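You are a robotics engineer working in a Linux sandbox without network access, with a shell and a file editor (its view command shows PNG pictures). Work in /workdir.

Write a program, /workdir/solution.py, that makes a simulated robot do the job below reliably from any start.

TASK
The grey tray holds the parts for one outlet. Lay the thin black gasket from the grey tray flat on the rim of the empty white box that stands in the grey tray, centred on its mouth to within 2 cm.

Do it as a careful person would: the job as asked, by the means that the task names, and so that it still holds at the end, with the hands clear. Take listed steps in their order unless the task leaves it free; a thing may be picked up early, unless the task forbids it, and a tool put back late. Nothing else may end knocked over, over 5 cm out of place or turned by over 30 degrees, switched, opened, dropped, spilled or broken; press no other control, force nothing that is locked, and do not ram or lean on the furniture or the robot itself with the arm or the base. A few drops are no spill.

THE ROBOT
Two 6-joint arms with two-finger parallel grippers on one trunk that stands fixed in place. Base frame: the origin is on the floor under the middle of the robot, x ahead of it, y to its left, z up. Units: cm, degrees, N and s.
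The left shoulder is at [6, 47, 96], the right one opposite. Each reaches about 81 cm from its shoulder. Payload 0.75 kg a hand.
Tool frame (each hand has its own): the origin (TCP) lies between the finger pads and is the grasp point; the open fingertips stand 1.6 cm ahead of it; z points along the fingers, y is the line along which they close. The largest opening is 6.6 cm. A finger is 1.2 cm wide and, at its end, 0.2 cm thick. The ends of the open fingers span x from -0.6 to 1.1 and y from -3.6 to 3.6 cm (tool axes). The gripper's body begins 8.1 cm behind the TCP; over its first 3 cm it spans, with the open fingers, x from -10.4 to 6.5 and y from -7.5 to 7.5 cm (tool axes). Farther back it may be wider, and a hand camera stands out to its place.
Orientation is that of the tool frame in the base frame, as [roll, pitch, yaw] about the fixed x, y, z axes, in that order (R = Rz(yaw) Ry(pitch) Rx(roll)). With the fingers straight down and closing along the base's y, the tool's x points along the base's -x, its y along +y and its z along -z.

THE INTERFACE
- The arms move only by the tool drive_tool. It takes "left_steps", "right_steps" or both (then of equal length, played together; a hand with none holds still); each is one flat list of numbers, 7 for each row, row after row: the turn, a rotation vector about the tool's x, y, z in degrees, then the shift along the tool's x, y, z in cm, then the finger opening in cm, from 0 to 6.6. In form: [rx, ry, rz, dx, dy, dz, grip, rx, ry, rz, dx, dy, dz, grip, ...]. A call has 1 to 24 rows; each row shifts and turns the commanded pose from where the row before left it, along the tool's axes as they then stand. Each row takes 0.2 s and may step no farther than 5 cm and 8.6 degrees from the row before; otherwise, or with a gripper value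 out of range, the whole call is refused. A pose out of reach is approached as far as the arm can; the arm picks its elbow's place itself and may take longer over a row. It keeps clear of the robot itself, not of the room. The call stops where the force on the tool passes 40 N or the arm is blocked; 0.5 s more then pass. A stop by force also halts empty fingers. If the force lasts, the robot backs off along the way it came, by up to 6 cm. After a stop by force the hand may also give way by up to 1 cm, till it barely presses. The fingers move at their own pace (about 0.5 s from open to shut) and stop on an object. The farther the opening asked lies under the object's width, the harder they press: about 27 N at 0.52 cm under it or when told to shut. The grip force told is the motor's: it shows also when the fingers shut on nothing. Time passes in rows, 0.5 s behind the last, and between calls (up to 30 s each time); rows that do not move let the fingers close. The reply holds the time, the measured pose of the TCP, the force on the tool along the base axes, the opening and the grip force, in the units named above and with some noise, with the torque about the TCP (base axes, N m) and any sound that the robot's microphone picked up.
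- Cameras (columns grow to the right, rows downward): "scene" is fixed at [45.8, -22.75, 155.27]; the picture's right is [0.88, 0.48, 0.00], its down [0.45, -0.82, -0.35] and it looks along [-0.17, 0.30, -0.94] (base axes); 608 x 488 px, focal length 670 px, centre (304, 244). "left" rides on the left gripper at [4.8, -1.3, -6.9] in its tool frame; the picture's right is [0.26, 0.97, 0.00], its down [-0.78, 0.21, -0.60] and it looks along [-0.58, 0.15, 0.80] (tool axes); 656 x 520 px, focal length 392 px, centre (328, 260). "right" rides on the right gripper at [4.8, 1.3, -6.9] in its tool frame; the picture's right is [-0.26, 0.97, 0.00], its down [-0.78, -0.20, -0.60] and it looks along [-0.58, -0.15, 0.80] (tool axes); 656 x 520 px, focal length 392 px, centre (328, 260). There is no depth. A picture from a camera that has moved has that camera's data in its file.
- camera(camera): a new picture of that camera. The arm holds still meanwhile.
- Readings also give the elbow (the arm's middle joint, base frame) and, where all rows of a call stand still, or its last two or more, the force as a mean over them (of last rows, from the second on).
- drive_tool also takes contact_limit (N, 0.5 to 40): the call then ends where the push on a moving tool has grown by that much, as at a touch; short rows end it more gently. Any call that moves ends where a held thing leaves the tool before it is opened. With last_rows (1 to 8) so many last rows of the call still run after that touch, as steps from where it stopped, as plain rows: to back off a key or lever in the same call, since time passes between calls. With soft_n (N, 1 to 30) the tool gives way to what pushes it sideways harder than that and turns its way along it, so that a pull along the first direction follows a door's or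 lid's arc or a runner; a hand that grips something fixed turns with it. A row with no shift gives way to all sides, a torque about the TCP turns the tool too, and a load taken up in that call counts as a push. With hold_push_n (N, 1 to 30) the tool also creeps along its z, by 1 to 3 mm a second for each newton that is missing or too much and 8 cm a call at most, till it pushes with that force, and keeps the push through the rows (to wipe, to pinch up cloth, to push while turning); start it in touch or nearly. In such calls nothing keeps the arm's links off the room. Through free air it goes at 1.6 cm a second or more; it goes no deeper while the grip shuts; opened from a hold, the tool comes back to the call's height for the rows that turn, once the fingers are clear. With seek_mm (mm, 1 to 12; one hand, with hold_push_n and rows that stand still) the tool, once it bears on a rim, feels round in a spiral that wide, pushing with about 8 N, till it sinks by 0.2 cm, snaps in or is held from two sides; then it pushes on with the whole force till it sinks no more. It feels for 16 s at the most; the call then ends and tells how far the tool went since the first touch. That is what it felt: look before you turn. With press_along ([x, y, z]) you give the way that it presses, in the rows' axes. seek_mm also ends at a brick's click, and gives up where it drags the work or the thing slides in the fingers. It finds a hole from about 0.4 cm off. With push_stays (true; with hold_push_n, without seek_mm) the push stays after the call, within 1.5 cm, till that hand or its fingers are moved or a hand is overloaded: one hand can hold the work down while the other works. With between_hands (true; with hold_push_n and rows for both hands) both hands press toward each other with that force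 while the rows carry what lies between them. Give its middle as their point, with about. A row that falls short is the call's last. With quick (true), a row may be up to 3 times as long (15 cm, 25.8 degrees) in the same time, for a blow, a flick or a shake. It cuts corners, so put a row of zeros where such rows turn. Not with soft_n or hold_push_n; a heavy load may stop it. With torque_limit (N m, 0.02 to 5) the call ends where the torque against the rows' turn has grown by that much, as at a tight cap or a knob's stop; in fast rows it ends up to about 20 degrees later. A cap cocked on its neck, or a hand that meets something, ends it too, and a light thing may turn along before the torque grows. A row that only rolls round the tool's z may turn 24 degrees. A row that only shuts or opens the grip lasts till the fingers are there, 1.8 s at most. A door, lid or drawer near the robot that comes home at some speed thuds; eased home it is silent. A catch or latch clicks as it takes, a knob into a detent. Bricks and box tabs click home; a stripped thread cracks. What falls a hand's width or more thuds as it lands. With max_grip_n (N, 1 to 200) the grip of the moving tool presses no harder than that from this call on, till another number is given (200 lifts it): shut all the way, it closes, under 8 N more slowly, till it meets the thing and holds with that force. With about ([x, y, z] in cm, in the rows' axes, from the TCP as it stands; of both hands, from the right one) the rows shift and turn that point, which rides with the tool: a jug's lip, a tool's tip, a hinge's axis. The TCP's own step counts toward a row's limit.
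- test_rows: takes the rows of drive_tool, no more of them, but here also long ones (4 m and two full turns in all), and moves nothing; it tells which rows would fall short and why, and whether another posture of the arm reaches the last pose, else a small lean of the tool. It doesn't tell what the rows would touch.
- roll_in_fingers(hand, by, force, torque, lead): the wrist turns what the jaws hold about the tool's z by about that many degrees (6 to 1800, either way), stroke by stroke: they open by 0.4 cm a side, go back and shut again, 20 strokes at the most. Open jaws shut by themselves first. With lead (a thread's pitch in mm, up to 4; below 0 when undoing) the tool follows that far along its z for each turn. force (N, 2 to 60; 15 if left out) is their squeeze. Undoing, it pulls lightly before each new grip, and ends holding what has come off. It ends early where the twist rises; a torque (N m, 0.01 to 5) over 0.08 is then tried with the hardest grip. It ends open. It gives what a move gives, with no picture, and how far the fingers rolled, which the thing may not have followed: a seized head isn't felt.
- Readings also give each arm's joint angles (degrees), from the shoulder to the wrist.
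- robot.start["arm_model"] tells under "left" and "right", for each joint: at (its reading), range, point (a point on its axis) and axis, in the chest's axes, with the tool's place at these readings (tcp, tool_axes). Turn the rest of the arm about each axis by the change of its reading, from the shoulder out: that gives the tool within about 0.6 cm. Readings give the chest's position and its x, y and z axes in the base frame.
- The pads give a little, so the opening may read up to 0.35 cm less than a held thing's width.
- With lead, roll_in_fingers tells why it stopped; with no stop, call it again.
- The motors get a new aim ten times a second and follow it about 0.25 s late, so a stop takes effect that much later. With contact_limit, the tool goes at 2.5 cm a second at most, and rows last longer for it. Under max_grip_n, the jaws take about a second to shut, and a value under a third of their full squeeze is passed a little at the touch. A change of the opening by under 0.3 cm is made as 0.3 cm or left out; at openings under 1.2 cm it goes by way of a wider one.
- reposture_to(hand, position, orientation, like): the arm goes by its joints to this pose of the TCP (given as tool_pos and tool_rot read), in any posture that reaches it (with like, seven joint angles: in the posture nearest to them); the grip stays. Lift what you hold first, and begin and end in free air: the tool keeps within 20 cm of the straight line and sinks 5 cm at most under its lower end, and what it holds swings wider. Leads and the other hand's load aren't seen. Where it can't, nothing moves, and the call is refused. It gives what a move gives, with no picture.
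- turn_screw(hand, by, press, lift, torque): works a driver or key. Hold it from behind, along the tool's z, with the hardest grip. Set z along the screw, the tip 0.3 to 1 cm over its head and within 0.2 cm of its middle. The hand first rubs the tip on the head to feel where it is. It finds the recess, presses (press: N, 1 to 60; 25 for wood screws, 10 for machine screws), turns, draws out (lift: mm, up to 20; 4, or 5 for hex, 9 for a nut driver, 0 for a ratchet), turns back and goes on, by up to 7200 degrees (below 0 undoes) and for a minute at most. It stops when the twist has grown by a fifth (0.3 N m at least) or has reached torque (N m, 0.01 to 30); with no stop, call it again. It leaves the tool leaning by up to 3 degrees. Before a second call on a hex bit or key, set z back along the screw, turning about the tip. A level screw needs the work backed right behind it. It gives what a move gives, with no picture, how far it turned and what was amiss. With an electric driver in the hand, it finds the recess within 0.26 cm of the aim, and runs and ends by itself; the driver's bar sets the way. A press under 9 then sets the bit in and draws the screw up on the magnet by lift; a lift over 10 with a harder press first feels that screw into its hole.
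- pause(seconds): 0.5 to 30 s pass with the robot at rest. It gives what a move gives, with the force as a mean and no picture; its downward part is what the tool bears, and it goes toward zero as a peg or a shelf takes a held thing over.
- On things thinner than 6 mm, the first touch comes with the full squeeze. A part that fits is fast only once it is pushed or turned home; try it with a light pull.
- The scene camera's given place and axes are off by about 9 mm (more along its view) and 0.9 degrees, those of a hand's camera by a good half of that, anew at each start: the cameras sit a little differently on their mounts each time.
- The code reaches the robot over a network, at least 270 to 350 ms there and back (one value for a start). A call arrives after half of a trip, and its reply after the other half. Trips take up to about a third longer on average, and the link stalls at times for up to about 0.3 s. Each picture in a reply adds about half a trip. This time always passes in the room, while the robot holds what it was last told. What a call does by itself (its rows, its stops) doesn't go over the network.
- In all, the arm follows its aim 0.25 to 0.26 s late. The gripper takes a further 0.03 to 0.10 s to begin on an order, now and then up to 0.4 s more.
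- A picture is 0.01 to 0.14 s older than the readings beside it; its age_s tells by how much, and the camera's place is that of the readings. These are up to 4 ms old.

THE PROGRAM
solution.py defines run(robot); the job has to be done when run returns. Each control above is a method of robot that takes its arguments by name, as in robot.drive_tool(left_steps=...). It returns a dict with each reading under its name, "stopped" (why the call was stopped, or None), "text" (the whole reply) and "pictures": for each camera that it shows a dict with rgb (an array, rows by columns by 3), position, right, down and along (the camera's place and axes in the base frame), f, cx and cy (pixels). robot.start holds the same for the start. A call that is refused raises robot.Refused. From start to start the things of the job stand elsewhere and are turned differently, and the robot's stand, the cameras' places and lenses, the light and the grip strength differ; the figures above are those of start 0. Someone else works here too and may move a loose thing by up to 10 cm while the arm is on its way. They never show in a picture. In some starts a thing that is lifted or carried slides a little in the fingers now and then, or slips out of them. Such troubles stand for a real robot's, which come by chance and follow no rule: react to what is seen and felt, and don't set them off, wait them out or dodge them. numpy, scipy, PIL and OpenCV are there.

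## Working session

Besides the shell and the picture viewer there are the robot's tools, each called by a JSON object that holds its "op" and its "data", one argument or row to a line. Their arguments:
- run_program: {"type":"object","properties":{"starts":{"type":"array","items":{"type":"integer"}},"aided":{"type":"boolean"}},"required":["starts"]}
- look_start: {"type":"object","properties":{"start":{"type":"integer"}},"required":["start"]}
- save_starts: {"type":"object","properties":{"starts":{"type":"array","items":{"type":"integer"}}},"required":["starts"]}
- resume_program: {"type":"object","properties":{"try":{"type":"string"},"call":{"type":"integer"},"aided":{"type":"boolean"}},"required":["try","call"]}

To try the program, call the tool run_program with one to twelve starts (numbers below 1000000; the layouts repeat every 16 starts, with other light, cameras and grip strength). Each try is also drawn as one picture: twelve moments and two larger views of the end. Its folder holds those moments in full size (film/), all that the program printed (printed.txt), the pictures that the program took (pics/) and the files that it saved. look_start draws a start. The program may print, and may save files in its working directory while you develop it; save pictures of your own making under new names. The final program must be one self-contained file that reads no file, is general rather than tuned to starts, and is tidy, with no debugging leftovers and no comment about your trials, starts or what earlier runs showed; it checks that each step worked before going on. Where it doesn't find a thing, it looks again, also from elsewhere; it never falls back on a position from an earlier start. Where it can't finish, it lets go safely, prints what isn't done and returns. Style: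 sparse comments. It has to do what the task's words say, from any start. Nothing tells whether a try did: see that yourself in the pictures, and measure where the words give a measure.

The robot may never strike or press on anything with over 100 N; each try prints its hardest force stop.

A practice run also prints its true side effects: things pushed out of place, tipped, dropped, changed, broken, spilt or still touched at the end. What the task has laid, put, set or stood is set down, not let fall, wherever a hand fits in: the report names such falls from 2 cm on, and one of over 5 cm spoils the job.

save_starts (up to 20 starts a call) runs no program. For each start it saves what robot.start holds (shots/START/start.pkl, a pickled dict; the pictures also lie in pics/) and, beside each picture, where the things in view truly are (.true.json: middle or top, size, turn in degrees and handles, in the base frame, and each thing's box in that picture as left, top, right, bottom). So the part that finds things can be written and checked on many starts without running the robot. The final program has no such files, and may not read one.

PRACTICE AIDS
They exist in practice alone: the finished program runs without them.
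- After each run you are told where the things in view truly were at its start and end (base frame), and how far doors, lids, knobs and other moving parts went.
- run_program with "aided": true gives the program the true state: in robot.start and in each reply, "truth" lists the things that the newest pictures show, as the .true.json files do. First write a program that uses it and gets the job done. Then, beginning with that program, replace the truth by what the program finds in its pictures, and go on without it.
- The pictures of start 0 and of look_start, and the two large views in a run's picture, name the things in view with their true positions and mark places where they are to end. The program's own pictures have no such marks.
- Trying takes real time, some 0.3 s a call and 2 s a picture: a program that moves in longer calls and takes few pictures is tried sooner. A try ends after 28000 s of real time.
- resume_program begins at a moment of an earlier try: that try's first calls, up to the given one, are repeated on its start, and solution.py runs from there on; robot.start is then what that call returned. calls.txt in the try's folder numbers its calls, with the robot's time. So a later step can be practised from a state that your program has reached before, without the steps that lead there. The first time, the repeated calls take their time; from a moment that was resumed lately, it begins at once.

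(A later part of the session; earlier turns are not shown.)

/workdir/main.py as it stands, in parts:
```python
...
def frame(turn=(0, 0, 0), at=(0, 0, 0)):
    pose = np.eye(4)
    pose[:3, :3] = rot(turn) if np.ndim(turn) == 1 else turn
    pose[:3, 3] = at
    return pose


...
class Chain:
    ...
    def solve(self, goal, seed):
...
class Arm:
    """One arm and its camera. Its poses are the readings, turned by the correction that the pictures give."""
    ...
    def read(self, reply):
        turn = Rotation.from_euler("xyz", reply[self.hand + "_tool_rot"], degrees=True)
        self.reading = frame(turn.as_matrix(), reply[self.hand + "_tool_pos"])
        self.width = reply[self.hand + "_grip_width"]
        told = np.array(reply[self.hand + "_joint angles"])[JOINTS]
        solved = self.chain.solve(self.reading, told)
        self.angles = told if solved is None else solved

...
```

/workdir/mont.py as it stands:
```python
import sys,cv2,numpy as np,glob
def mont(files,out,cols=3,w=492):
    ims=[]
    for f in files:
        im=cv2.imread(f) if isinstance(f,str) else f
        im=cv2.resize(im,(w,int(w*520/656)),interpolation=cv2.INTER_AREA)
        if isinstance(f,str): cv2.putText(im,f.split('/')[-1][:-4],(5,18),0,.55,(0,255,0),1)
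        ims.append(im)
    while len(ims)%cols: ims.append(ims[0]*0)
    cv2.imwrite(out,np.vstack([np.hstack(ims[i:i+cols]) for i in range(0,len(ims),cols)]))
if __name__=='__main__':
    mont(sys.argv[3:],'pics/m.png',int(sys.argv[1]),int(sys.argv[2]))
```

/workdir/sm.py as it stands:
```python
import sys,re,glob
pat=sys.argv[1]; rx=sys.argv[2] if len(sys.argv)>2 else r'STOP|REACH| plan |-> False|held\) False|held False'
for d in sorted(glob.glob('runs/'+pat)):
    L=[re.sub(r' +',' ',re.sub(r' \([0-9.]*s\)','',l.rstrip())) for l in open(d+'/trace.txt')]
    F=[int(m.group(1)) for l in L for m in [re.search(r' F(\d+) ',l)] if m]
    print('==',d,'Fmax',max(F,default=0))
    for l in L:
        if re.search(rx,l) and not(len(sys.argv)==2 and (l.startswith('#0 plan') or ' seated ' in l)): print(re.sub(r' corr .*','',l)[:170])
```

{"op": "run_program", "data": {
  "starts": [0,1,2,4,10,15],
  "aided": true
}}

```text
start 0: the program ran to its end; ended at 97 s after 33 calls; force stops 0; side effects: none; picture: runs/005_start0/film.png
truly, at the start (base frame, cm): gasket middle [47.7, -5.6, 78.4], turned -96.0 degrees; socket box rim top [46.4, 1.4, 82.5], turned -49.0 degrees; cable gland middle [40.1, 2.2, 79.2], turned 125.0 degrees; socket box middle [46.4, 1.4, 80.4], turned -49.0 degrees; screw middle [40.5, -4.3, 78.5], turned 158.0 degrees; screw middle [39.5, -5.5, 78.5], turned -87.0 degrees; screw middle [39.3, -9.9, 78.5], turned 88.0 degrees; screw middle [41.5, -6.6, 78.5], turned -2.0 degrees; grey parts tray middle [44.0, -5.6, 78.7], turned -90.0 degrees; socket lid middle [47.4, -12.8, 81.8], turned to -0.0 degrees (shut 0.0, open 115.0); lidded socket middle [47.6, -12.8, 80.1], turned -90.0 degrees; cross-head screwdriver middle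 [62.0, 18.4, 79.2], turned -96.0 degrees; socket lid middle [65.1, 31.2, 80.5], turned to -0.0 degrees (shut 0.0, open 115.0); gasket middle [65.0, 32.4, 80.5], turned -99.0 degrees; lidded socket middle [64.9, 32.9, 80.5], turned -105.0 degrees; gasket carton front flap middle [72.8, 12.3, 85.8], turned to 8.0 degrees (shut -90.0, open 8.0)
truly, at the end (base frame, cm): gasket middle [46.6, 1.6, 82.6], turned -139.0 degrees; socket box rim top [46.4, 1.4, 82.5], turned -49.0 degrees; socket box middle [46.4, 1.4, 80.4], turned -49.0 degrees; socket lid middle [47.4, -12.8, 81.8], turned to -0.0 degrees (shut 0.0, open 115.0); grey parts tray middle [44.0, -5.6, 78.7], turned -90.0 degrees; screw middle [40.5, -4.3, 78.5], turned 155.0 degrees; lidded socket middle [47.6, -12.8, 80.1], turned -90.0 degrees; screw middle [41.5, -6.6, 78.5], turned 0.0 degrees; cable gland middle [40.1, 2.2, 79.2], turned 125.0 degrees; screw middle [39.5, -5.5, 78.5], turned -86.0 degrees; screw middle [39.3, -9.9, 78.5], turned 87.0 degrees; cross-head screwdriver middle [62.0, 18.4, 79.2], turned -96.0 degrees; gasket carton front flap middle [72.8, 12.3, 85.8], turned to 8.0 degrees (shut -90.0, open 8.0); gasket carton right flap middle [76.5, 5.1, 85.5], turned to 0.0 degrees (shut -90.0, open 0.0); socket with one screw standing middle [65.0, 34.5, 80.5], turned -100.0 degrees; lidded socket middle [64.9, 32.9, 80.5], turned -105.0 degrees
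truly, parts that move: socket lid turns from 0 (shut) to 115 (open) degrees: -0 at the start, -0 to -0 on the way, -0 at the end; socket lid turns from 0 (shut) to 115 (open) degrees: -0 at the start, -0 to -0 on the way, -0 at the end; gasket carton front flap turns from -90 (shut) to 8 (open) degrees: 8 at the start, 8 to 8 on the way, 8 at the end; screw carton front flap turns from -90 (shut) to 5 (open) degrees: 5 at the start, 5 to 5 on the way, 5 at the end; socket lid turns from 0 (shut) to 115 (open) degrees: -0 at the start, -0 to -0 on the way, -0 at the end; gasket carton right flap turns from -90 (shut) to 0 (open) degrees: 0 at the start, 0 to 0 on the way, 0 at the end
The gasket lies on the rim of the box.

start 1: the program ran to its end; ended at 136 s after 55 calls; force stops 0; side effects: none; picture: runs/005_start1/film.png
truly, at the start (base frame, cm): gasket middle [42.7, -10.6, 78.4], turned -96.0 degrees; socket box rim top [41.5, -3.0, 82.5], turned -159.0 degrees; cable gland middle [35.1, -2.8, 79.2], turned 125.0 degrees; socket box middle [41.5, -3.0, 80.4], turned -159.0 degrees; socket lid middle [42.4, -17.8, 81.8], turned to -0.0 degrees (shut 0.0, open 115.0); lidded socket middle [42.6, -17.8, 80.1], turned -90.0 degrees; screw middle [35.5, -9.3, 78.5], turned 158.0 degrees; screw middle [36.5, -11.6, 78.5], turned -2.0 degrees; screw middle [34.5, -10.5, 78.5], turned -87.0 degrees; grey parts tray middle [39.0, -10.6, 78.7], turned -90.0 degrees; cross-head screwdriver middle [57.0, 13.4, 79.2], turned -96.0 degrees; gasket carton front flap middle [67.8, 7.3, 85.8], turned to 8.0 degrees (shut -90.0, open 8.0); socket lid middle [60.1, 26.2, 80.5], turned to -0.0 degrees (shut 0.0, open 115.0); socket with one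 screw standing middle [60.0, 29.5, 80.5], turned -100.0 degrees; gland carton front flap middle [68.2, 22.6, 85.7], turned to 11.0 degrees (shut -90.0, open 11.0); gasket carton right flap middle [71.5, 0.1, 85.5], turned to 0.0 degrees (shut -90.0, open 0.0)
truly, at the end (base frame, cm): gasket middle [41.6, -2.7, 82.6], turned -68.0 degrees; socket box rim top [41.6, -2.8, 82.5], turned -158.0 degrees; socket box middle [41.6, -2.8, 80.4], turned -158.0 degrees; cable gland middle [35.2, -2.7, 79.2], turned 125.0 degrees; screw middle [35.5, -9.3, 78.5], turned 160.0 degrees; grey parts tray middle [39.0, -10.5, 78.7], turned -90.0 degrees; screw middle [36.5, -11.5, 78.5], turned -4.0 degrees; socket lid middle [42.4, -17.8, 81.8], turned to -0.0 degrees (shut 0.0, open 115.0); screw middle [34.5, -10.5, 78.5], turned -83.0 degrees; lidded socket middle [42.6, -17.8, 80.1], turned -90.0 degrees; screw middle [34.3, -14.9, 78.5], turned 90.0 degrees; cross-head screwdriver middle [57.0, 13.4, 79.2], turned -96.0 degrees; socket with one screw standing middle [60.0, 29.5, 80.5], turned -100.0 degrees; gasket carton front flap middle [67.8, 7.3, 85.8], turned to 8.0 degrees (shut -90.0, open 8.0); socket lid middle [60.1, 26.2, 80.5], turned to -0.0 degrees (shut 0.0, open 115.0); screw carton front flap middle [68.5, 40.3, 85.8], turned to 5.0 degrees (shut -90.0, open 5.0)
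truly, parts that move: socket lid turns from 0 (shut) to 115 (open) degrees: -0 at the start, -0 to -0 on the way, -0 at the end; gasket carton front flap turns from -90 (shut) to 8 (open) degrees: 8 at the start, 8 to 8 on the way, 8 at the end; socket lid turns from 0 (shut) to 115 (open) degrees: -0 at the start, -0 to -0 on the way, -0 at the end; gland carton front flap turns from -90 (shut) to 11 (open) degrees: 11 at the start, 11 to 11 on the way, 11 at the end; gasket carton right flap turns from -90 (shut) to 0 (open) degrees: 0 at the start, 0 to 0 on the way, 0 at the end; screw carton front flap turns from -90 (shut) to 5 (open) degrees: 5 at the start, 5 to 5 on the way, 5 at the end; screw carton right flap turns from -90 (shut) to 13 (open) degrees: 13 at the start, 13 to 13 on the way, 13 at the end; gland carton left flap turns from -90 (shut) to 0 (open) degrees: -1 at the start, -1 to -1 on the way, -1 at the end
Not done: the gasket isn't on the box, as lost.

start 2: the program ran to its end; ended at 66 s after 27 calls; force stops 0; side effects: none; picture: runs/005_start2/film.png
truly, at the start (base frame, cm): gasket middle [42.7, -5.6, 78.4], turned -96.0 degrees; socket box rim top [43.7, 0.8, 82.5], turned 166.0 degrees; cable gland middle [35.1, 2.2, 79.2], turned 125.0 degrees; socket box middle [43.7, 0.8, 80.4], turned 166.0 degrees; screw middle [35.5, -4.3, 78.5], turned 158.0 degrees; screw middle [34.5, -5.5, 78.5], turned -87.0 degrees; socket lid middle [42.4, -12.8, 81.8], turned to -0.0 degrees (shut 0.0, open 115.0); grey parts tray middle [39.0, -5.6, 78.7], turned -90.0 degrees; screw middle [36.5, -6.6, 78.5], turned -2.0 degrees; lidded socket middle [42.6, -12.8, 80.1], turned -90.0 degrees; screw middle [34.3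, -9.9, 78.5], turned 88.0 degrees; cross-head screwdriver middle [57.0, 18.4, 79.2], turned -96.0 degrees; gasket carton front flap middle [67.8, 12.3, 85.8], turned to 8.0 degrees (shut -90.0, open 8.0); socket lid middle [60.1, 31.2, 80.5], turned to -0.0 degrees (shut 0.0, open 115.0); gasket middle [60.0, 32.4, 80.5], turned -99.0 degrees; gasket carton right flap middle [71.5, 5.1, 85.5], turned to 0.0 degrees (shut -90.0, open 0.0)
truly, at the end (base frame, cm): gasket middle [43.8, 0.8, 82.6], turned -104.0 degrees; socket box rim top [43.7, 0.9, 82.5], turned 166.0 degrees; socket box middle [43.7, 0.9, 80.4], turned 166.0 degrees; socket lid middle [42.4, -12.8, 81.8], turned to -0.0 degrees (shut 0.0, open 115.0); cable gland middle [35.2, 2.3, 79.2], turned 125.0 degrees; grey parts tray middle [39.1, -5.6, 78.7], turned -90.0 degrees; screw middle [35.5, -4.3, 78.5], turned 155.0 degrees; lidded socket middle [42.6, -12.8, 80.1], turned -90.0 degrees; screw middle [36.5, -6.5, 78.5], turned 0.0 degrees; screw middle [34.6, -5.5, 78.5], turned -86.0 degrees; screw middle [34.3, -9.9, 78.5], turned 87.0 degrees; cross-head screwdriver middle [57.0, 18.4, 79.2], turned -96.0 degrees; gasket carton front flap middle [67.8, 12.3, 85.8], turned to 8.0 degrees (shut -90.0, open 8.0); socket with one screw standing middle [60.0, 34.5, 80.5], turned -100.0 degrees; lidded socket middle [59.9, 32.9, 80.5], turned -105.0 degrees; gasket middle [60.0, 32.4, 80.5], turned -99.0 degrees
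truly, parts that move: socket lid turns from 0 (shut) to 115 (open) degrees: -0 at the start, -0 to -0 on the way, -0 at the end; gasket carton front flap turns from -90 (shut) to 8 (open) degrees: 8 at the start, 8 to 8 on the way, 8 at the end; socket lid turns from 0 (shut) to 115 (open) degrees: -0 at the start, -0 to -0 on the way, -0 at the end; gasket carton right flap turns from -90 (shut) to 0 (open) degrees: 0 at the start, 0 to 0 on the way, 0 at the end; screw carton front flap turns from -90 (shut) to 5 (open) degrees: 5 at the start, 5 to 5 on the way, 5 at the end; gland carton front flap turns from -90 (shut) to 11 (open) degrees: 11 at the start, 11 to 11 on the way, 11 at the end; socket lid turns from 0 (shut) to 115 (open) degrees: -0 at the start, -0 to -0 on the way, -0 at the end; socket lid turns from 0 (shut) to 115 (open) degrees: -0 at the start, -0 to -0 on the way, -0 at the end
The gasket lies on the rim of the box.

start 4: the program ran to its end; ended at 262 s after 88 calls; force stops 0; side effects: none; picture: runs/005_start4/film.png
truly, at the start (base frame, cm): gasket middle [47.7, -10.6, 78.4], turned -96.0 degrees; socket box rim top [46.2, -3.4, 82.5], turned 22.0 degrees; socket lid middle [47.4, -17.8, 81.8], turned to -0.0 degrees (shut 0.0, open 115.0); screw middle [39.3, -14.9, 78.5], turned 88.0 degrees; lidded socket middle [47.6, -17.8, 80.1], turned -90.0 degrees; screw middle [41.5, -11.6, 78.5], turned -2.0 degrees; screw middle [39.5, -10.5, 78.5], turned -87.0 degrees; screw middle [40.5, -9.3, 78.5], turned 158.0 degrees; grey parts tray middle [44.0, -10.6, 78.7], turned -90.0 degrees; cable gland middle [40.1, -2.8, 79.2], turned 125.0 degrees; socket box middle [46.2, -3.4, 80.4], turned 22.0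 degrees; cross-head screwdriver middle [62.0, 13.4, 79.2], turned -96.0 degrees; socket lid middle [65.1, 26.2, 80.5], turned to -0.0 degrees (shut 0.0, open 115.0); gasket middle [65.0, 27.4, 80.5], turned -99.0 degrees; lidded socket middle [64.9, 27.9, 80.5], turned -105.0 degrees; socket with one screw standing middle [65.0, 29.5, 80.5], turned -100.0 degrees
truly, at the end (base frame, cm): gasket middle [47.2, -10.2, 78.4], turned -97.0 degrees; socket box rim top [46.2, -3.2, 82.5], turned 22.0 degrees; grey parts tray middle [44.0, -10.4, 78.7], turned -90.0 degrees; socket lid middle [47.4, -17.6, 81.8], turned to -0.0 degrees (shut 0.0, open 115.0); lidded socket middle [47.6, -17.6, 80.1], turned -90.0 degrees; socket box middle [46.2, -3.2, 80.4], turned 22.0 degrees; screw middle [40.6, -9.2, 78.5], turned 165.0 degrees; screw middle [39.5, -10.4, 78.5], turned -102.0 degrees; screw middle [39.3, -14.8, 78.5], turned 94.0 degrees; cable gland middle [40.1, -2.6, 79.2], turned 125.0 degrees; cross-head screwdriver middle [62.0, 13.4, 79.2], turned -96.0 degrees; gasket carton right flap middle [76.5, 0.1, 85.5], turned to 0.0 degrees (shut -90.0, open 0.0); gasket carton front flap middle [72.8, 7.3, 85.8], turned to 8.0 degrees (shut -90.0, open 8.0); gasket middle [76.4, 3.8, 78.8], turned -59.0 degrees; gasket middle [77.6, 4.2, 78.6], turned -118.0 degrees; gasket carton middle [77.5, 6.6, 80.7], turned -98.0 degrees
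truly, parts that move: socket lid turns from 0 (shut) to 115 (open) degrees: -0 at the start, -0 to -0 on the way, -0 at the end; socket lid turns from 0 (shut) to 115 (open) degrees: -0 at the start, -0 to -0 on the way, -0 at the end; screw carton front flap turns from -90 (shut) to 5 (open) degrees: 5 at the start, 5 to 5 on the way, 5 at the end; socket lid turns from 0 (shut) to 115 (open) degrees: -0 at the start, -0 to -0 on the way, -0 at the end; gasket carton front flap turns from -90 (shut) to 8 (open) degrees: 8 at the start, 8 to 8 on the way, 8 at the end; gasket carton right flap turns from -90 (shut) to 0 (open) degrees: 0 at the start, 0 to 0 on the way, 0 at the end; socket lid turns from 0 (shut) to 115 (open) degrees: -0 at the start, -0 to -0 on the way, -0 at the end
Not done: the gasket isn't on the box, as tries.

start 10: the program ran to its end; ended at 192 s after 61 calls; force stops 0; side effects: none; picture: runs/005_start10/film.png
truly, at the start (base frame, cm): gasket middle [47.7, -0.6, 78.4], turned -96.0 degrees; socket box rim top [48.5, 5.4, 82.5], turned 168.0 degrees; socket lid middle [47.4, -7.8, 81.8], turned to -0.0 degrees (shut 0.0, open 115.0); screw middle [39.3, -4.9, 78.5], turned 88.0 degrees; lidded socket middle [47.6, -7.8, 80.1], turned -90.0 degrees; screw middle [39.5, -0.5, 78.5], turned -87.0 degrees; screw middle [41.5, -1.6, 78.5], turned -2.0 degrees; screw middle [40.5, 0.7, 78.5], turned 158.0 degrees; cable gland middle [40.1, 7.2, 79.2], turned 125.0 degrees; grey parts tray middle [44.0, -0.6, 78.7], turned -90.0 degrees; socket box middle [48.5, 5.4, 80.4], turned 168.0 degrees; cross-head screwdriver middle [62.0, 23.4, 79.2], turned -96.0 degrees
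truly, at the end (base frame, cm): gasket middle [47.7, -0.6, 78.4], turned -96.0 degrees; grey parts tray middle [44.0, -0.6, 78.7], turned -90.0 degrees; screw middle [41.5, -1.6, 78.5], turned -2.0 degrees; screw middle [40.5, 0.7, 78.5], turned 158.0 degrees; screw middle [39.5, -0.5, 78.5], turned -87.0 degrees; socket box middle [48.5, 5.4, 80.4], turned 168.0 degrees; socket lid middle [47.4, -7.8, 81.8], turned to -0.0 degrees (shut 0.0, open 115.0); lidded socket middle [47.6, -7.8, 80.1], turned -90.0 degrees; screw middle [39.3, -4.9, 78.5], turned 88.0 degrees; cable gland middle [40.1, 7.2, 79.2], turned 125.0 degrees; cross-head screwdriver middle [62.0, 23.4, 79.2], turned -96.0 degrees; gasket carton front flap middle [72.8, 17.3, 85.8], turned to 8.0 degrees (shut -90.0, open 8.0); gasket carton right flap middle [76.5, 10.1, 85.5], turned to 0.0 degrees (shut -90.0, open 0.0); parts scale tare button middle [58.9, -52.0, 79.9], slid to -0.0 (shut 0.0, open 0.2); gasket middle [77.6, 14.2, 78.6], turned -118.0 degrees; gasket carton middle [77.5, 16.7, 80.7], turned -98.0 degrees
truly, parts that move: socket lid turns from 0 (shut) to 115 (open) degrees: -0 at the start, -0 to -0 on the way, -0 at the end; socket lid turns from 0 (shut) to 115 (open) degrees: -0 at the start, -0 to -0 on the way, -0 at the end; socket lid turns from 0 (shut) to 115 (open) degrees: -0 at the start, -0 to -0 on the way, -0 at the end; gasket carton front flap turns from -90 (shut) to 8 (open) degrees: 8 at the start, 8 to 8 on the way, 8 at the end; gasket carton right flap turns from -90 (shut) to 0 (open) degrees: 0 at the start, 0 to 0 on the way, 0 at the end; parts scale tare button slides from 0 (shut) to 2 (open) mm: -0 at the start, -0 to -0 on the way, -0 at the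 end
Not done: the gasket isn't on the box, as tries.

start 15: the program ran to its end; ended at 240 s after 81 calls; force stops 0; side effects: none; picture: runs/005_start15/film.png
truly, at the start (base frame, cm): gasket middle [47.7, -5.6, 78.4], turned -96.0 degrees; socket box rim top [46.9, 2.8, 82.5], turned 159.0 degrees; cable gland middle [40.1, 2.2, 79.2], turned 125.0 degrees; socket box middle [46.9, 2.8, 80.4], turned 159.0 degrees; socket lid middle [47.4, -12.8, 81.8], turned to -0.0 degrees (shut 0.0, open 115.0); lidded socket middle [47.6, -12.8, 80.1], turned -90.0 degrees; screw middle [39.3, -9.9, 78.5], turned 88.0 degrees; screw middle [40.5, -4.3, 78.5], turned 158.0 degrees; screw middle [41.5, -6.6, 78.5], turned -2.0 degrees; screw middle [39.5, -5.5, 78.5], turned -87.0 degrees; cross-head screwdriver middle [62.0, 18.4, 79.2], turned -96.0 degrees; grey parts tray middle [44.0, -5.6, 78.7], turned -90.0 degrees; screw middle [63.1, 32.1, 82.4], turned 91.0 degrees; socket lid middle [65.1, 31.2, 80.5], turned to -0.0 degrees (shut 0.0, open 115.0); gasket middle [65.0, 32.4, 80.5], turned -99.0 degrees; lidded socket middle [64.9, 32.9, 80.5], turned -105.0 degrees
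truly, at the end (base frame, cm): gasket middle [46.9, 3.0, 82.6], turned -111.0 degrees; socket box rim top [47.8, 3.5, 82.5], turned -180.0 degrees; socket box middle [47.8, 3.5, 80.4], turned -180.0 degrees; cable gland middle [40.0, 2.1, 79.2], turned 124.0 degrees; grey parts tray middle [43.9, -5.7, 78.7], turned -90.0 degrees; screw middle [40.3, -4.4, 78.5], turned 134.0 degrees; screw middle [39.4, -5.6, 78.5], turned -87.0 degrees; cross-head screwdriver middle [62.0, 18.4, 79.2], turned -96.0 degrees; socket lid middle [47.2, -12.9, 81.8], turned to -0.0 degrees (shut 0.0, open 115.0); lidded socket middle [47.4, -12.9, 80.1], turned -90.0 degrees; gasket carton front flap middle [72.8, 12.3, 85.8], turned to 8.0 degrees (shut -90.0, open 8.0); gasket carton right flap middle [76.5, 5.1, 85.5], turned to 0.0 degrees (shut -90.0, open 0.0); gasket middle [77.6, 9.2, 78.6], turned -118.0 degrees; gasket carton middle [77.5, 11.6, 80.7], turned -98.0 degrees; socket lid middle [65.1, 31.2, 80.5], turned to -0.0 degrees (shut 0.0, open 115.0); gasket middle [78.1, 12.1, 78.7], turned -29.0 degrees
truly, parts that move: socket lid turns from 0 (shut) to 115 (open) degrees: -0 at the start, -0 to -0 on the way, -0 at the end; socket lid turns from 0 (shut) to 115 (open) degrees: -0 at the start, -0 to -0 on the way, -0 at the end; socket lid turns from 0 (shut) to 115 (open) degrees: -0 at the start, -0 to -0 on the way, -0 at the end; gasket carton front flap turns from -90 (shut) to 8 (open) degrees: 8 at the start, 8 to 8 on the way, 8 at the end; gasket carton right flap turns from -90 (shut) to 0 (open) degrees: 0 at the start, 0 to 0 on the way, 0 at the end; socket lid turns from 0 (shut) to 115 (open) degrees: -0 at the start, -0 to -0 on the way, -0 at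 the end; screw carton front flap turns from -90 (shut) to 5 (open) degrees: 5 at the start, 5 to 5 on the way, 5 at the end; socket lid turns from 0 (shut) to 115 (open) degrees: -0 at the start, -0 to -0 on the way, -0 at the end
Not done: the gasket isn't on the box, as tries.
```

```bash
cd /workdir; python3 sm.py '005_*'
```

```text
== runs/005_start0 Fmax 21
#4 plan right cost 3.5 lean 24 toolx [-0.1 -0.91 -0.41] at [ 2.26 -0.37 1.68]
 STOP stopped in row 8 (right hand): the held thing left the tool; the commanded pose is now the measured one
#25 place -> False rim [46.55 1.4 82.56]y40.7t0.1 gasket [47.84 -5.52 78.54]y83.3t0.1
== runs/005_start1 Fmax 23
#3 plan right cost 0.4 lean 0 toolx [ 0.1 1. -0. ] at [-2.29 0.06 1.55]
#28 plan right cost 5.3 lean 9 toolx [0.92 0.37 0.15] at [-0.96 2. 1.68]
#55 survey -> False rim [40.92 -2.04 82.59]y24.8t0.0 gasket [40.92 -2.04 82.64]y24.8t0.0
== runs/005_start10 Fmax 24
#4 plan left cost 6.3 lean 18 toolx [ 0.1 0.95 -0.31] at [-2.27 0.21 1.68]
#16 pick -> False rim [48.22 5.01 82.24]y77.8t0.2 gasket [47.48 -1.41 78.17]y83.3t0.6
#21 plan left cost 6.3 lean 18 toolx [ 0.11 0.95 -0.31] at [-2.27 0.22 1.69]
#31 pick -> False rim [48.25 4.92 82.33]y77.7t0.2 gasket [47.45 -1.41 78.15]y83.4t0.6
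#36 plan left cost 5.6 lean 18 toolx [ 0.11 0.95 -0.3 ] at [-2.29 0.22 1.66]
#46 pick -> False rim [48.26 4.97 82.32]y77.6t0.6 gasket [47.47 -1.44 78.19]y83.1t0.7
#51 plan left cost 5.3 lean 18 toolx [ 0.11 0.95 -0.3 ] at [-2.28 0.23 1.67]
#61 pick -> False rim [48.18 4.93 82.33]y77.4t0.4 gasket [47.4 -1.4 78.18]y83.0t0.6
== runs/005_start15 Fmax 24
#4 plan right cost 4.6 lean 24 toolx [-0.1 -0.91 -0.41] at [-2.28 0.12 1.69]
#19 place -> False rim [46.73 2.72 81.32]y69.0t0.3 gasket [47.24 -5.2 77.62]y86.0t0.1
#29 plan right cost 4.6 lean 24 toolx [-0.1 -0.91 -0.41] at [-2.28 0.13 1.69]
#55 plan left cost 4.9 lean 15 toolx [ 0.9 -0.36 0.26] at [0.65 2.19 1.6 ]
#61 plan left cost 1.8 lean 18 toolx [ 0.91 -0.3 0.3 ] at [0.49 2.28 1.53]
#77 place -> False rim [46.67 3. 81.82]y69.1t0.3 gasket [46.73 2.61 82.66]y71.4t2.3
== runs/005_start2 Fmax 13
#4 plan right cost 1.7 lean 18 toolx [0.08 0.95 0.32] at [-2.29 -0.09 1.59]
== runs/005_start4 Fmax 19
#4 plan right cost 1.8 lean 12 toolx [0.1 0.97 0.2 ] at [ 2.26 -0.39 1.58]
#16 pick -> False rim [46.04 -3.64 82.22]y22.3t0.4 gasket [ 47.65 -10.88 78.16]y84.1t0.6
#19 plan right cost 1.9 lean 15 toolx [0.1 0.96 0.26] at [ 2.25 -0.45 1.58]
#31 pick -> False rim [46.14 -3.56 82.23]y22.2t0.2 gasket [ 47.7 -10.78 78.12]y84.0t0.3
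#34 plan right cost 1.8 lean 12 toolx [0.13 0.97 0.2 ] at [ 2.25 -0.46 1.57]
#51 look_at_held False held [-0.14 -2.26 1.46] n [ 0.21 -0.02 -0.98]
#51 place -> False rim [45.92 -3.52 82.24]y22.3t0.5 gasket [ 47.17 -10.61 78.14]y82.1t0.7
#63 plan right cost 1.7 lean 12 toolx [0.13 0.97 0.21] at [ 2.25 -0.47 1.58]
#79 look_at_held False held [-0.17 -2.28 1.48] n [ 0.23 -0.01 -0.97]
#79 place -> False rim [45.91 -3.54 82.2 ]y22.1t0.2 gasket [ 47.08 -10.48 78.17]y82.1t0.6
```

```bash
cd /workdir; cat > tr.py <<'EOF'
import sys,re
d,a,b=sys.argv[1],int(sys.argv[2]),int(sys.argv[3]); n=0
print('==',d)
for l in open(f'runs/{d}/trace.txt'):
    m=re.match(r'#(\d+)',l)
    if m: n=int(m.group(1))
    if a<=n<=b and ' seated ' not in l:
        l=re.sub(r' \([0-9.]*s\)| corr .*|dq\[[^\]]*\]|best_fits | t\d+\.\d q\[ *-?\d+|socket box |, None|[\'(),]','',l.rstrip())
        print(re.sub(r' +',' ',l)[:140])
EOF
python3 tr.py 005_start0 10 19; python3 tr.py 005_start1 19 28;  python3 tr.py 005_start4 9 16;python3 tr.py 005_start4 48 51; python3 tr.py 005_start10 10 14; python3 tr.py 005_start15 13 19; python3 tr.py 005_start15 44 55 | grep -v swing
```

```text
== 005_start0
#10 swing r 49 63 23 53 -57] dp[-0.17 -0.07 -0.48] F1 w1.48
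#11 swing r 49 63 22 53 -57] dp[-0.06 -0.06 -0.36] F4 w1.48
 truth [gasket [47.7 -5.6 78.4] -96.0 0 rim [46.4 1.4 82.5] -49.0]
#12 0.0s GASKET [47.83 -5.55 78.51]y83.4t0.1 m0.96 s0.95
#13 swing r 49 64 23 52 -58] dp[-0.1 0.01 0.14] F16 w1.48
#14 swing r 50 63 23 52 -58] dp[0.03 0.06 0.09] F2 w1.48
 truth [gasket [47.7 -5.6 78.4] -96.0 0 rim [46.4 1.4 82.5] -49.0]
#15 0.0s GASKET [47.84 -5.52 78.54]y83.3t0.1 m0.89 s0.87
#16 swing r 50 64 23 51 -58] dp[0.06 0.05 0.28] F18 w1.48
#18 swing r 49 63 23 52 -57] dp[-0.04 -0.04 -0.08] F21 w0.29
 truth [gasket [47.7 -5.6 79.5] -96.0 2 rim [46.4 1.4 82.5] -49.0]
#19 0.0s GASKET [47.84 -5.55 79.62]y83.4t1.8 m0.89 s0.75
#19 look_at_held True held [0.6 2.3 1.47] n [-0.41 -0.03 -0.91]
#19 pick -> True rim [46.44 1.15 82.57]y40.7t0.1 gasket [47.84 -5.52 78.54]y83.3t0.1
== 005_start1
#19 swing r 45 61 2 73 120] dp[ 0. -0.02 0.1 ] F9 w0.41
#20 swing r 45 61 2 72 120] dp[ 0.08 0.02 -0.06] F4 w0.41
#21 swing r 45 61 2 72 120] dp[-0.01 -0.06 -0.12] F10 w0.41
 truth [gasket [41.4 -3.0 83.0] -69.0 1 rim [41.5 -3.0 82.5] -159.0]
#22 0.0s GASKET [40.96 -2.36 83.09]y112.6t0.4 m0.76 s0.55
#22 look_at_held True held [0.14 2.24 1.41] n [-0. -0.04 -1. ]
#23 swing r 46 61 2 72 120] dp[0.06 0.12 0.05] F3 w0.41
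#23 place -> True rim [40.97 -2.3 82.67]y22.7t0.0 gasket [40.97 -2.3 82.72]y112.7t0.0
#25 swing r 45 60 2 74 121] dp[ 0.02 -0.09 -0.34] F3 w1.5
#26 swing r 43 57 1 79 121] dp[ 0.01 -0.02 0. ] F2 w1.5
#27 swing r 22 80 16 49 133] dp[-0.16 -0.16 0.11] F4 w6.56
 truth [gasket [41.5 -2.9 82.6] -69.0 0 rim [41.5 -3.0 82.5] -159.0]
#28 0.0s RIM
#28 0.0s GASKET [41.11 -2.51 83.18]y22.1t2.6 m0.84 s1.00
#28 survey -> True rim [40.97 -2.3 82.67]y22.7t0.0 gasket [41.11 -2.51 83.18]y22.1t2.6
#28 plan right cost 5.3 lean 9 toolx [0.92 0.37 0.15] at [-0.96 2. 1.68]
== 005_start4
#9 swing r 48 64 9 61 131] dp[-0.1 0.05 0.06] F10 w1.52
#10 swing r 48 64 9 61 131] dp[-0.02 0.02 0.13] F8 w1.52
#11 swing r 49 64 9 61 132] dp[-0.05 -0.02 -0.2 ] F4 w1.52
 truth [gasket [47.7 -10.6 78.4] -96.0 0 rim [46.2 -3.4 82.5] 22.0]
#12 0.0s GASKET [ 47.65 -10.88 78.16]y84.1t0.6 m0.97 s0.59
#13 swing r 49 64 9 60 131] dp[0.06 0.05 0.3 ] F10 w1.52
#16 swing r 48 63 9 62 132] dp[ 0.08 0.05 -0.13] F17 w1.49
#16 pick -> False rim [46.04 -3.64 82.22]y22.3t0.4 gasket [ 47.65 -10.88 78.16]y84.1t0.6
== 005_start4
#50 swing r 42 68 -5 60 -151] dp[ 0. -0. -0.09] F4 w0.3
 truth [gasket [45.0 -4.7 83.2] -157.0 2 rim [46.1 -3.2 82.5] 22.0]
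#51 0.1s GASKET
#51 look_at_held False held [-0.14 -2.26 1.46] n [ 0.21 -0.02 -0.98]
#51 place -> False rim [45.92 -3.52 82.24]y22.3t0.5 gasket [ 47.17 -10.61 78.14]y82.1t0.7
== 005_start10
#10 swing l 57 47 11 64 -53] dp[-0.09 0.07 -0.57] F22 w1.53
#11 swing l 56 46 11 65 -53] dp[ 0.05 -0.09 0.15] F13 w1.53
 truth [gasket [47.7 -0.6 78.4] -96.0 0 rim [48.5 5.4 82.5] 168.0]
#12 0.0s GASKET [47.48 -1.41 78.17]y83.3t0.6 m0.75 s0.95
#13 swing l 57 48 12 62 -54] dp[-0.11 0.11 -0.36] F6 w1.53
#14 swing l 57 47 12 62 -53] dp[ 0.13 -0.04 0.29] F15 w1.53
== 005_start15
#13 swing r 45 74 17 46 -57] dp[ 0.06 -0.03 0.25] F10 w1.53
#15 swing r 44 74 17 47 -57] dp[-0.02 -0.03 -0.09] F7 w0.29
 truth [gasket [47.7 -5.7 79.3] -95.0 1 rim [46.8 2.7 82.5] 159.0]
#16 0.0s GASKET [47.27 -5.25 78.58]y87.3t1.4 m0.93 s0.56
#16 look_at_held True held [ 0.54 -2.3 1.56] n [-0.4 -0.02 -0.92]
#16 pick -> True rim [46.73 2.72 81.32]y69.0t0.3 gasket [47.24 -5.2 77.62]y86.0t0.1
#17 swing r 41 73 13 51 -52] dp[-0.04 -0.11 -0.07] F5 w0.29
#18 swing r 55 46 1 58 -19] dp[ 0.14 -0.02 -0.03] F24 w0.29
 truth [gasket [46.5 3.8 82.9] -112.0 1 rim [46.8 2.7 82.5] 159.0]
#19 0.0s GASKET [46.5 4.18 82.33]y68.4t0.5 m0.86 s0.57
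#19 look_at_held True held [ 0.57 -2.3 1.55] n [-0.4 -0.02 -0.92]
#19 0.0s RIM
#19 place -> False rim [46.73 2.72 81.32]y69.0t0.3 gasket [47.24 -5.2 77.62]y86.0t0.1
== 005_start15
#44 0.1s GASKET [46.21 4.29 82.52]y69.5t0.2 m0.82 s0.56
#44 look_at_held True held [ 0.58 -2.29 1.4 ] n [-0.41 0.03 -0.91]
#44 0.0s RIM [46.67 3. 81.82]y69.1t0.3 m0.67 s0.62
 truth [gasket [46.7 2.5 83.0] -112.0 1 rim [46.8 2.7 82.5] 159.0]
#48 0.0s GASKET [46.59 2.89 82.24]y68.9t0.4 m0.89 s0.56
#48 look_at_held True held [ 0.57 -2.31 1.43] n [-0.41 0.03 -0.91]
#49 place -> True rim [46.67 3. 81.82]y69.1t0.3 gasket [46.67 3. 81.87]y69.1t0.3
 truth [gasket [46.8 2.6 82.6] -112.0 0 rim [46.8 2.7 82.5] 159.0]
#55 0.0s RIM
#55 0.0s GASKET [46.99 3.41 82.55]y68.0t0.5 m0.88 s1.00
#55 survey -> True rim [46.67 3. 81.82]y69.1t0.3 gasket [46.99 3.41 82.55]y68.0t0.5
#55 plan left cost 4.9 lean 15 toolx [ 0.9 -0.36 0.26] at [0.65 2.19 1.6 ]
```

```bash
cd /workdir; python3 tr.py 005_start0 20 33 | grep -v "RIM\|GASKET"; python3 tr.py 005_start15 4 12 | grep -v "swing\|truth"; python3 -c "
import pickle
for d,ns in (('005_start4',(14,29)),('005_start0',(22,23,24,25,26))):
  L=pickle.load(open(f'runs/{d}/log.pkl','rb'))
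  for n in ns: print(d,n,L[n][0],L[n][2].get('right_grip_width'),L[n][2].get('right_grip_force'),[l for l in L[n][2]['text'].split('\n') if 'sound' in l or 'heard' in l])
"; python3 mont.py 3 420 runs/005_start1/ov028.jpg runs/005_start1/ov055.jpg runs/005_start4/ov051.jpg runs/005_start15/ov019.jpg runs/005_start15/ov055.jpg runs/005_start10/ov012.jpg
```

```text
== 005_start0
#20 swing r 45 64 20 54 -55] dp[ 0.02 -0.14 -0.19] F2 w0.29
#22 swing r 49 56 -5 51 10] dp[-0.03 0.1 0.17] F13 w0.29
 truth [gasket [47.8 1.4 83.8] -139.0 0 rim [46.4 1.4 82.5] -49.0]
#23 look_at_held True held [0.61 2.3 1.47] n [-0.41 -0.03 -0.91]
 STOP stopped in row 8 right hand: the held thing left the tool; the commanded pose is now the measured one
#24 swing r 47 60 -6 49 12] dp[0.08 0.05 0.04] F9 w0.0
#25 swing r 47 60 -6 49 12] dp[0.07 0.03 0.04] F6 w0.0
#25 place -> False rim [46.55 1.4 82.56]y40.7t0.1 gasket [47.84 -5.52 78.54]y83.3t0.1
#27 swing r 47 59 -6 51 12] dp[-0.16 -0.17 -0.84] F3 w1.5
#28 swing r 46 59 -6 51 11] dp[0.07 0.19 0.49] F8 w1.5
#29 swing r 46 59 -6 50 12] dp[-0.03 -0.04 0.05] F12 w1.5
#30 swing r 45 58 -6 54 11] dp[-0.15 -0.04 -0.25] F6 w1.5
#32 swing r 34 64 18 59 126] dp[ 0.02 -0.07 0.01] F3 w6.59
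 truth [gasket [46.6 1.6 82.6] -139.0 0 rim [46.4 1.4 82.5] -49.0]
#33 survey -> True rim [46.55 1.4 82.56]y40.7t0.1 gasket [46.68 1.35 82.52]y40.3t0.7
== 005_start15
#4 0.0s other [ 4.81 0.91 -6.67]y0.1t0.6 m0.99 s1.00
#4 0.0s RIM [47.2 1.47 80.9 ]y71.6t5.5 m1.00 s1.00
#4 0.0s GASKET [48.58 -7.23 77.55]y86.4t5.1 m1.00 s1.00
#4 survey -> True rim [46.73 2.72 81.32]y69.0t0.3 gasket [47.54 -5.72 77.23]y83.8t0.3
#4 plan right cost 4.6 lean 24 toolx [-0.1 -0.91 -0.41] at [-2.28 0.12 1.69]
#8 0.0s GASKET [47.34 -5.28 77.58]y85.6t0.2 m0.98 s0.96
#10 0.0s GASKET [47.28 -5.27 77.59]y86.0t0.2 m0.96 s0.94
#12 0.0s GASKET [47.24 -5.2 77.62]y86.0t0.1 m0.96 s0.78
005_start4 14 drive_tool 0.0 18.7 []
005_start4 29 drive_tool 0.0 19.9 []
005_start0 22 drive_tool 0.29 27.0 []
005_start0 23 camera None None []
005_start0 24 drive_tool 0.0 21.3 []
005_start0 25 drive_tool 0.0 21.4 []
005_start0 26 drive_tool 1.5 0.0 []
```

View /workdir/pics/m.png

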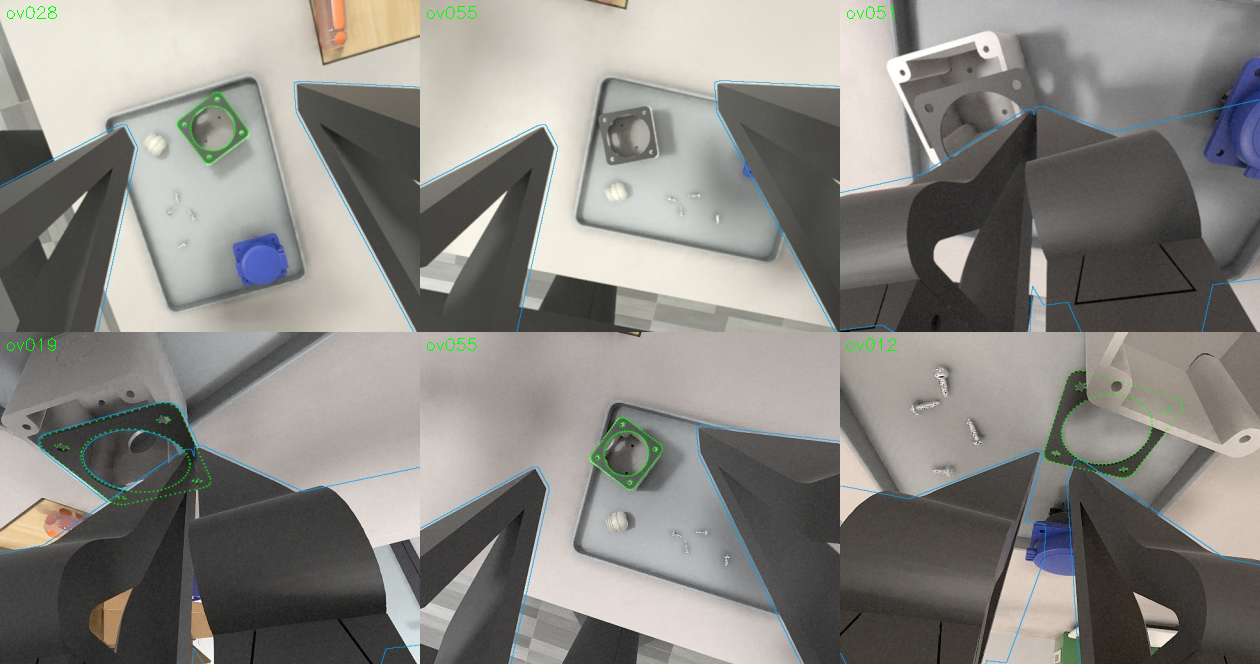

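```bash
cd /workdir; cat > an7.py <<'EOF'
import pickle,sys
from main import *
np.set_printoptions(precision=2,suppress=True,linewidth=250)
class R: pass
def data(d,h):
    L=pickle.load(open(f'runs/{d}/log.pkl','rb')); r=R(); r.start=L[0][2]; a=Arm(r,h); C=a.command; O=[]
    for i,(n,k,rep) in enumerate(L):
        if h+'_steps' not in k: continue
        rows=np.reshape(k[h+'_steps'],(-1,7)); P=[]
        for w in rows: C=C@frame(w[:3],w[3:6]); P.append(C)
        q0=a.angles; a.read(rep)
        if rep['stopped']: C=a.reading; continue
        if len(rows)>4: O.append((i,a.angles-q0,a.chain.solve(P[-2],a.angles)-a.angles,a.angles))
    return O
if __name__=='__main__':
  for d,h in (('005_start10','left'),('005_start4','right'),('005_start0','right')):
    O=data(d,h)[:22]; print(d)
    for j in (1,2,4): print(j,' '.join(f'{o[1][j]:+.1f}:{o[2][j]:.2f}' for o in O))
EOF
python3 an7.py
```

```text
005_start10
1 +23.3:0.45 +2.2:0.38 +8.4:0.27 +8.1:0.30 +1.0:0.19 +3.0:-0.09 -0.0:-2.61 -0.2:-2.63 +0.8:-0.12 -0.2:-2.47 +0.1:0.06 -8.2:-2.45 -6.5:-2.26 -6.3:-2.11 -0.3:-2.13 +8.8:0.34 +8.7:0.37 +0.4:0.56 +3.1:-0.04 -0.7:-2.27 +0.7:0.44 +0.2:0.47
2 -13.4:-0.10 -1.0:-0.26 -8.0:0.16 -7.7:0.44 -0.7:0.63 +1.4:1.28 +0.2:-0.10 -0.9:0.43 +2.4:0.72 -0.8:0.29 +0.4:0.77 +1.2:0.50 +5.8:1.09 +7.3:0.45 +0.1:0.14 -8.8:0.24 -8.0:-0.02 -0.6:-0.12 +1.7:1.01 +0.9:0.35 +0.2:0.81 +0.3:0.57
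4 -30.7:-0.45 -4.0:-0.35 +5.0:-0.09 +4.5:-0.62 +0.1:-1.12 -4.3:-0.87 -0.5:0.17 +0.7:-0.22 -3.0:-0.42 +0.5:-0.09 -0.1:-0.61 +7.2:0.03 -5.2:-1.06 -6.4:-0.69 -0.8:-0.24 +6.5:-0.59 +4.9:-0.04 +0.8:-0.22 -5.3:-0.79 -0.5:-0.36 -1.1:-0.86 -0.4:-0.54
005_start4
1 +15.7:0.56 +1.5:0.55 +16.6:0.55 +2.6:0.35 +0.8:0.56 +0.1:0.61 +0.3:0.41 +0.4:0.76 -1.0:-2.17 -4.9:-1.90 -15.4:-1.84 +15.8:0.66 +2.6:0.43 +1.2:0.32 -0.1:-2.29 -0.3:-1.99 +1.0:0.67 -1.4:-2.06 -4.8:-2.17 -13.8:-1.83 +17.2:0.24 +1.7:0.23
2 -12.8:-0.27 -1.6:-0.09 -9.6:-0.31 +1.7:0.81 +0.8:0.57 -0.3:-0.28 +0.2:0.61 +0.1:0.70 -0.9:0.10 -4.8:-0.03 +18.2:0.44 -11.7:-0.14 +2.2:0.72 +0.3:0.74 -0.2:0.55 +0.5:0.47 -0.3:0.05 -0.5:-0.12 -4.0:-0.53 +12.7:0.54 -13.8:0.48 +3.5:0.95
4 -22.2:-0.52 -3.1:-0.60 +8.6:0.12 -4.6:-0.76 -1.9:-0.64 +0.3:-0.07 -0.3:-0.62 -0.9:-0.77 +1.9:-0.09 +9.3:-0.06 -17.0:-0.39 +9.2:-0.03 -5.0:-0.70 -1.4:-0.76 -0.1:-0.69 -0.1:-0.26 -0.7:-0.89 +1.5:0.23 +8.6:0.51 -10.8:-0.62 +12.1:-0.30 -5.8:-0.74
005_start0
1 +20.5:-0.04 +0.8:0.34 +7.2:0.29 +7.4:0.08 +0.4:0.14 +3.2:0.36 +0.7:-0.12 -0.1:-2.52 +0.7:0.15 +0.1:0.09 +0.7:0.35 -0.9:-2.56 -4.2:-2.59 +3.4:-0.02 +0.3:0.09 +0.0:-0.01 -0.4:-2.01 -0.9:-1.80 +0.0:0.96 -1.3:-1.85 -6.9:-1.47 -3.8:-1.41
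2 -7.6:0.06 -0.2:0.05 -2.7:-0.13 -3.5:0.32 +0.6:0.82 -0.2:0.30 +0.1:0.89 +0.0:0.53 +0.4:0.94 -0.2:1.12 +0.2:1.04 -0.3:0.39 +0.3:0.76 -7.2:0.51 -0.7:0.54 -0.1:-0.26 -0.9:-0.31 -0.5:0.13 +0.7:0.18 -1.6:-0.40 +3.9:0.07 +2.3:-0.04
4 -32.9:-0.63 -4.2:-0.81 -0.9:-0.50 -0.3:-0.77 -0.2:-0.76 -3.6:-0.85 +0.1:-0.97 -0.3:-0.78 -1.0:-1.24 -0.3:-1.10 -1.0:-1.07 +1.2:-0.25 +2.3:-0.08 -2.6:-1.18 -0.5:-1.14 +0.2:0.61 +2.3:0.33 -0.2:-0.55 -0.3:-0.32 +3.2:0.39 +2.8:0.72 +2.2:0.66
```

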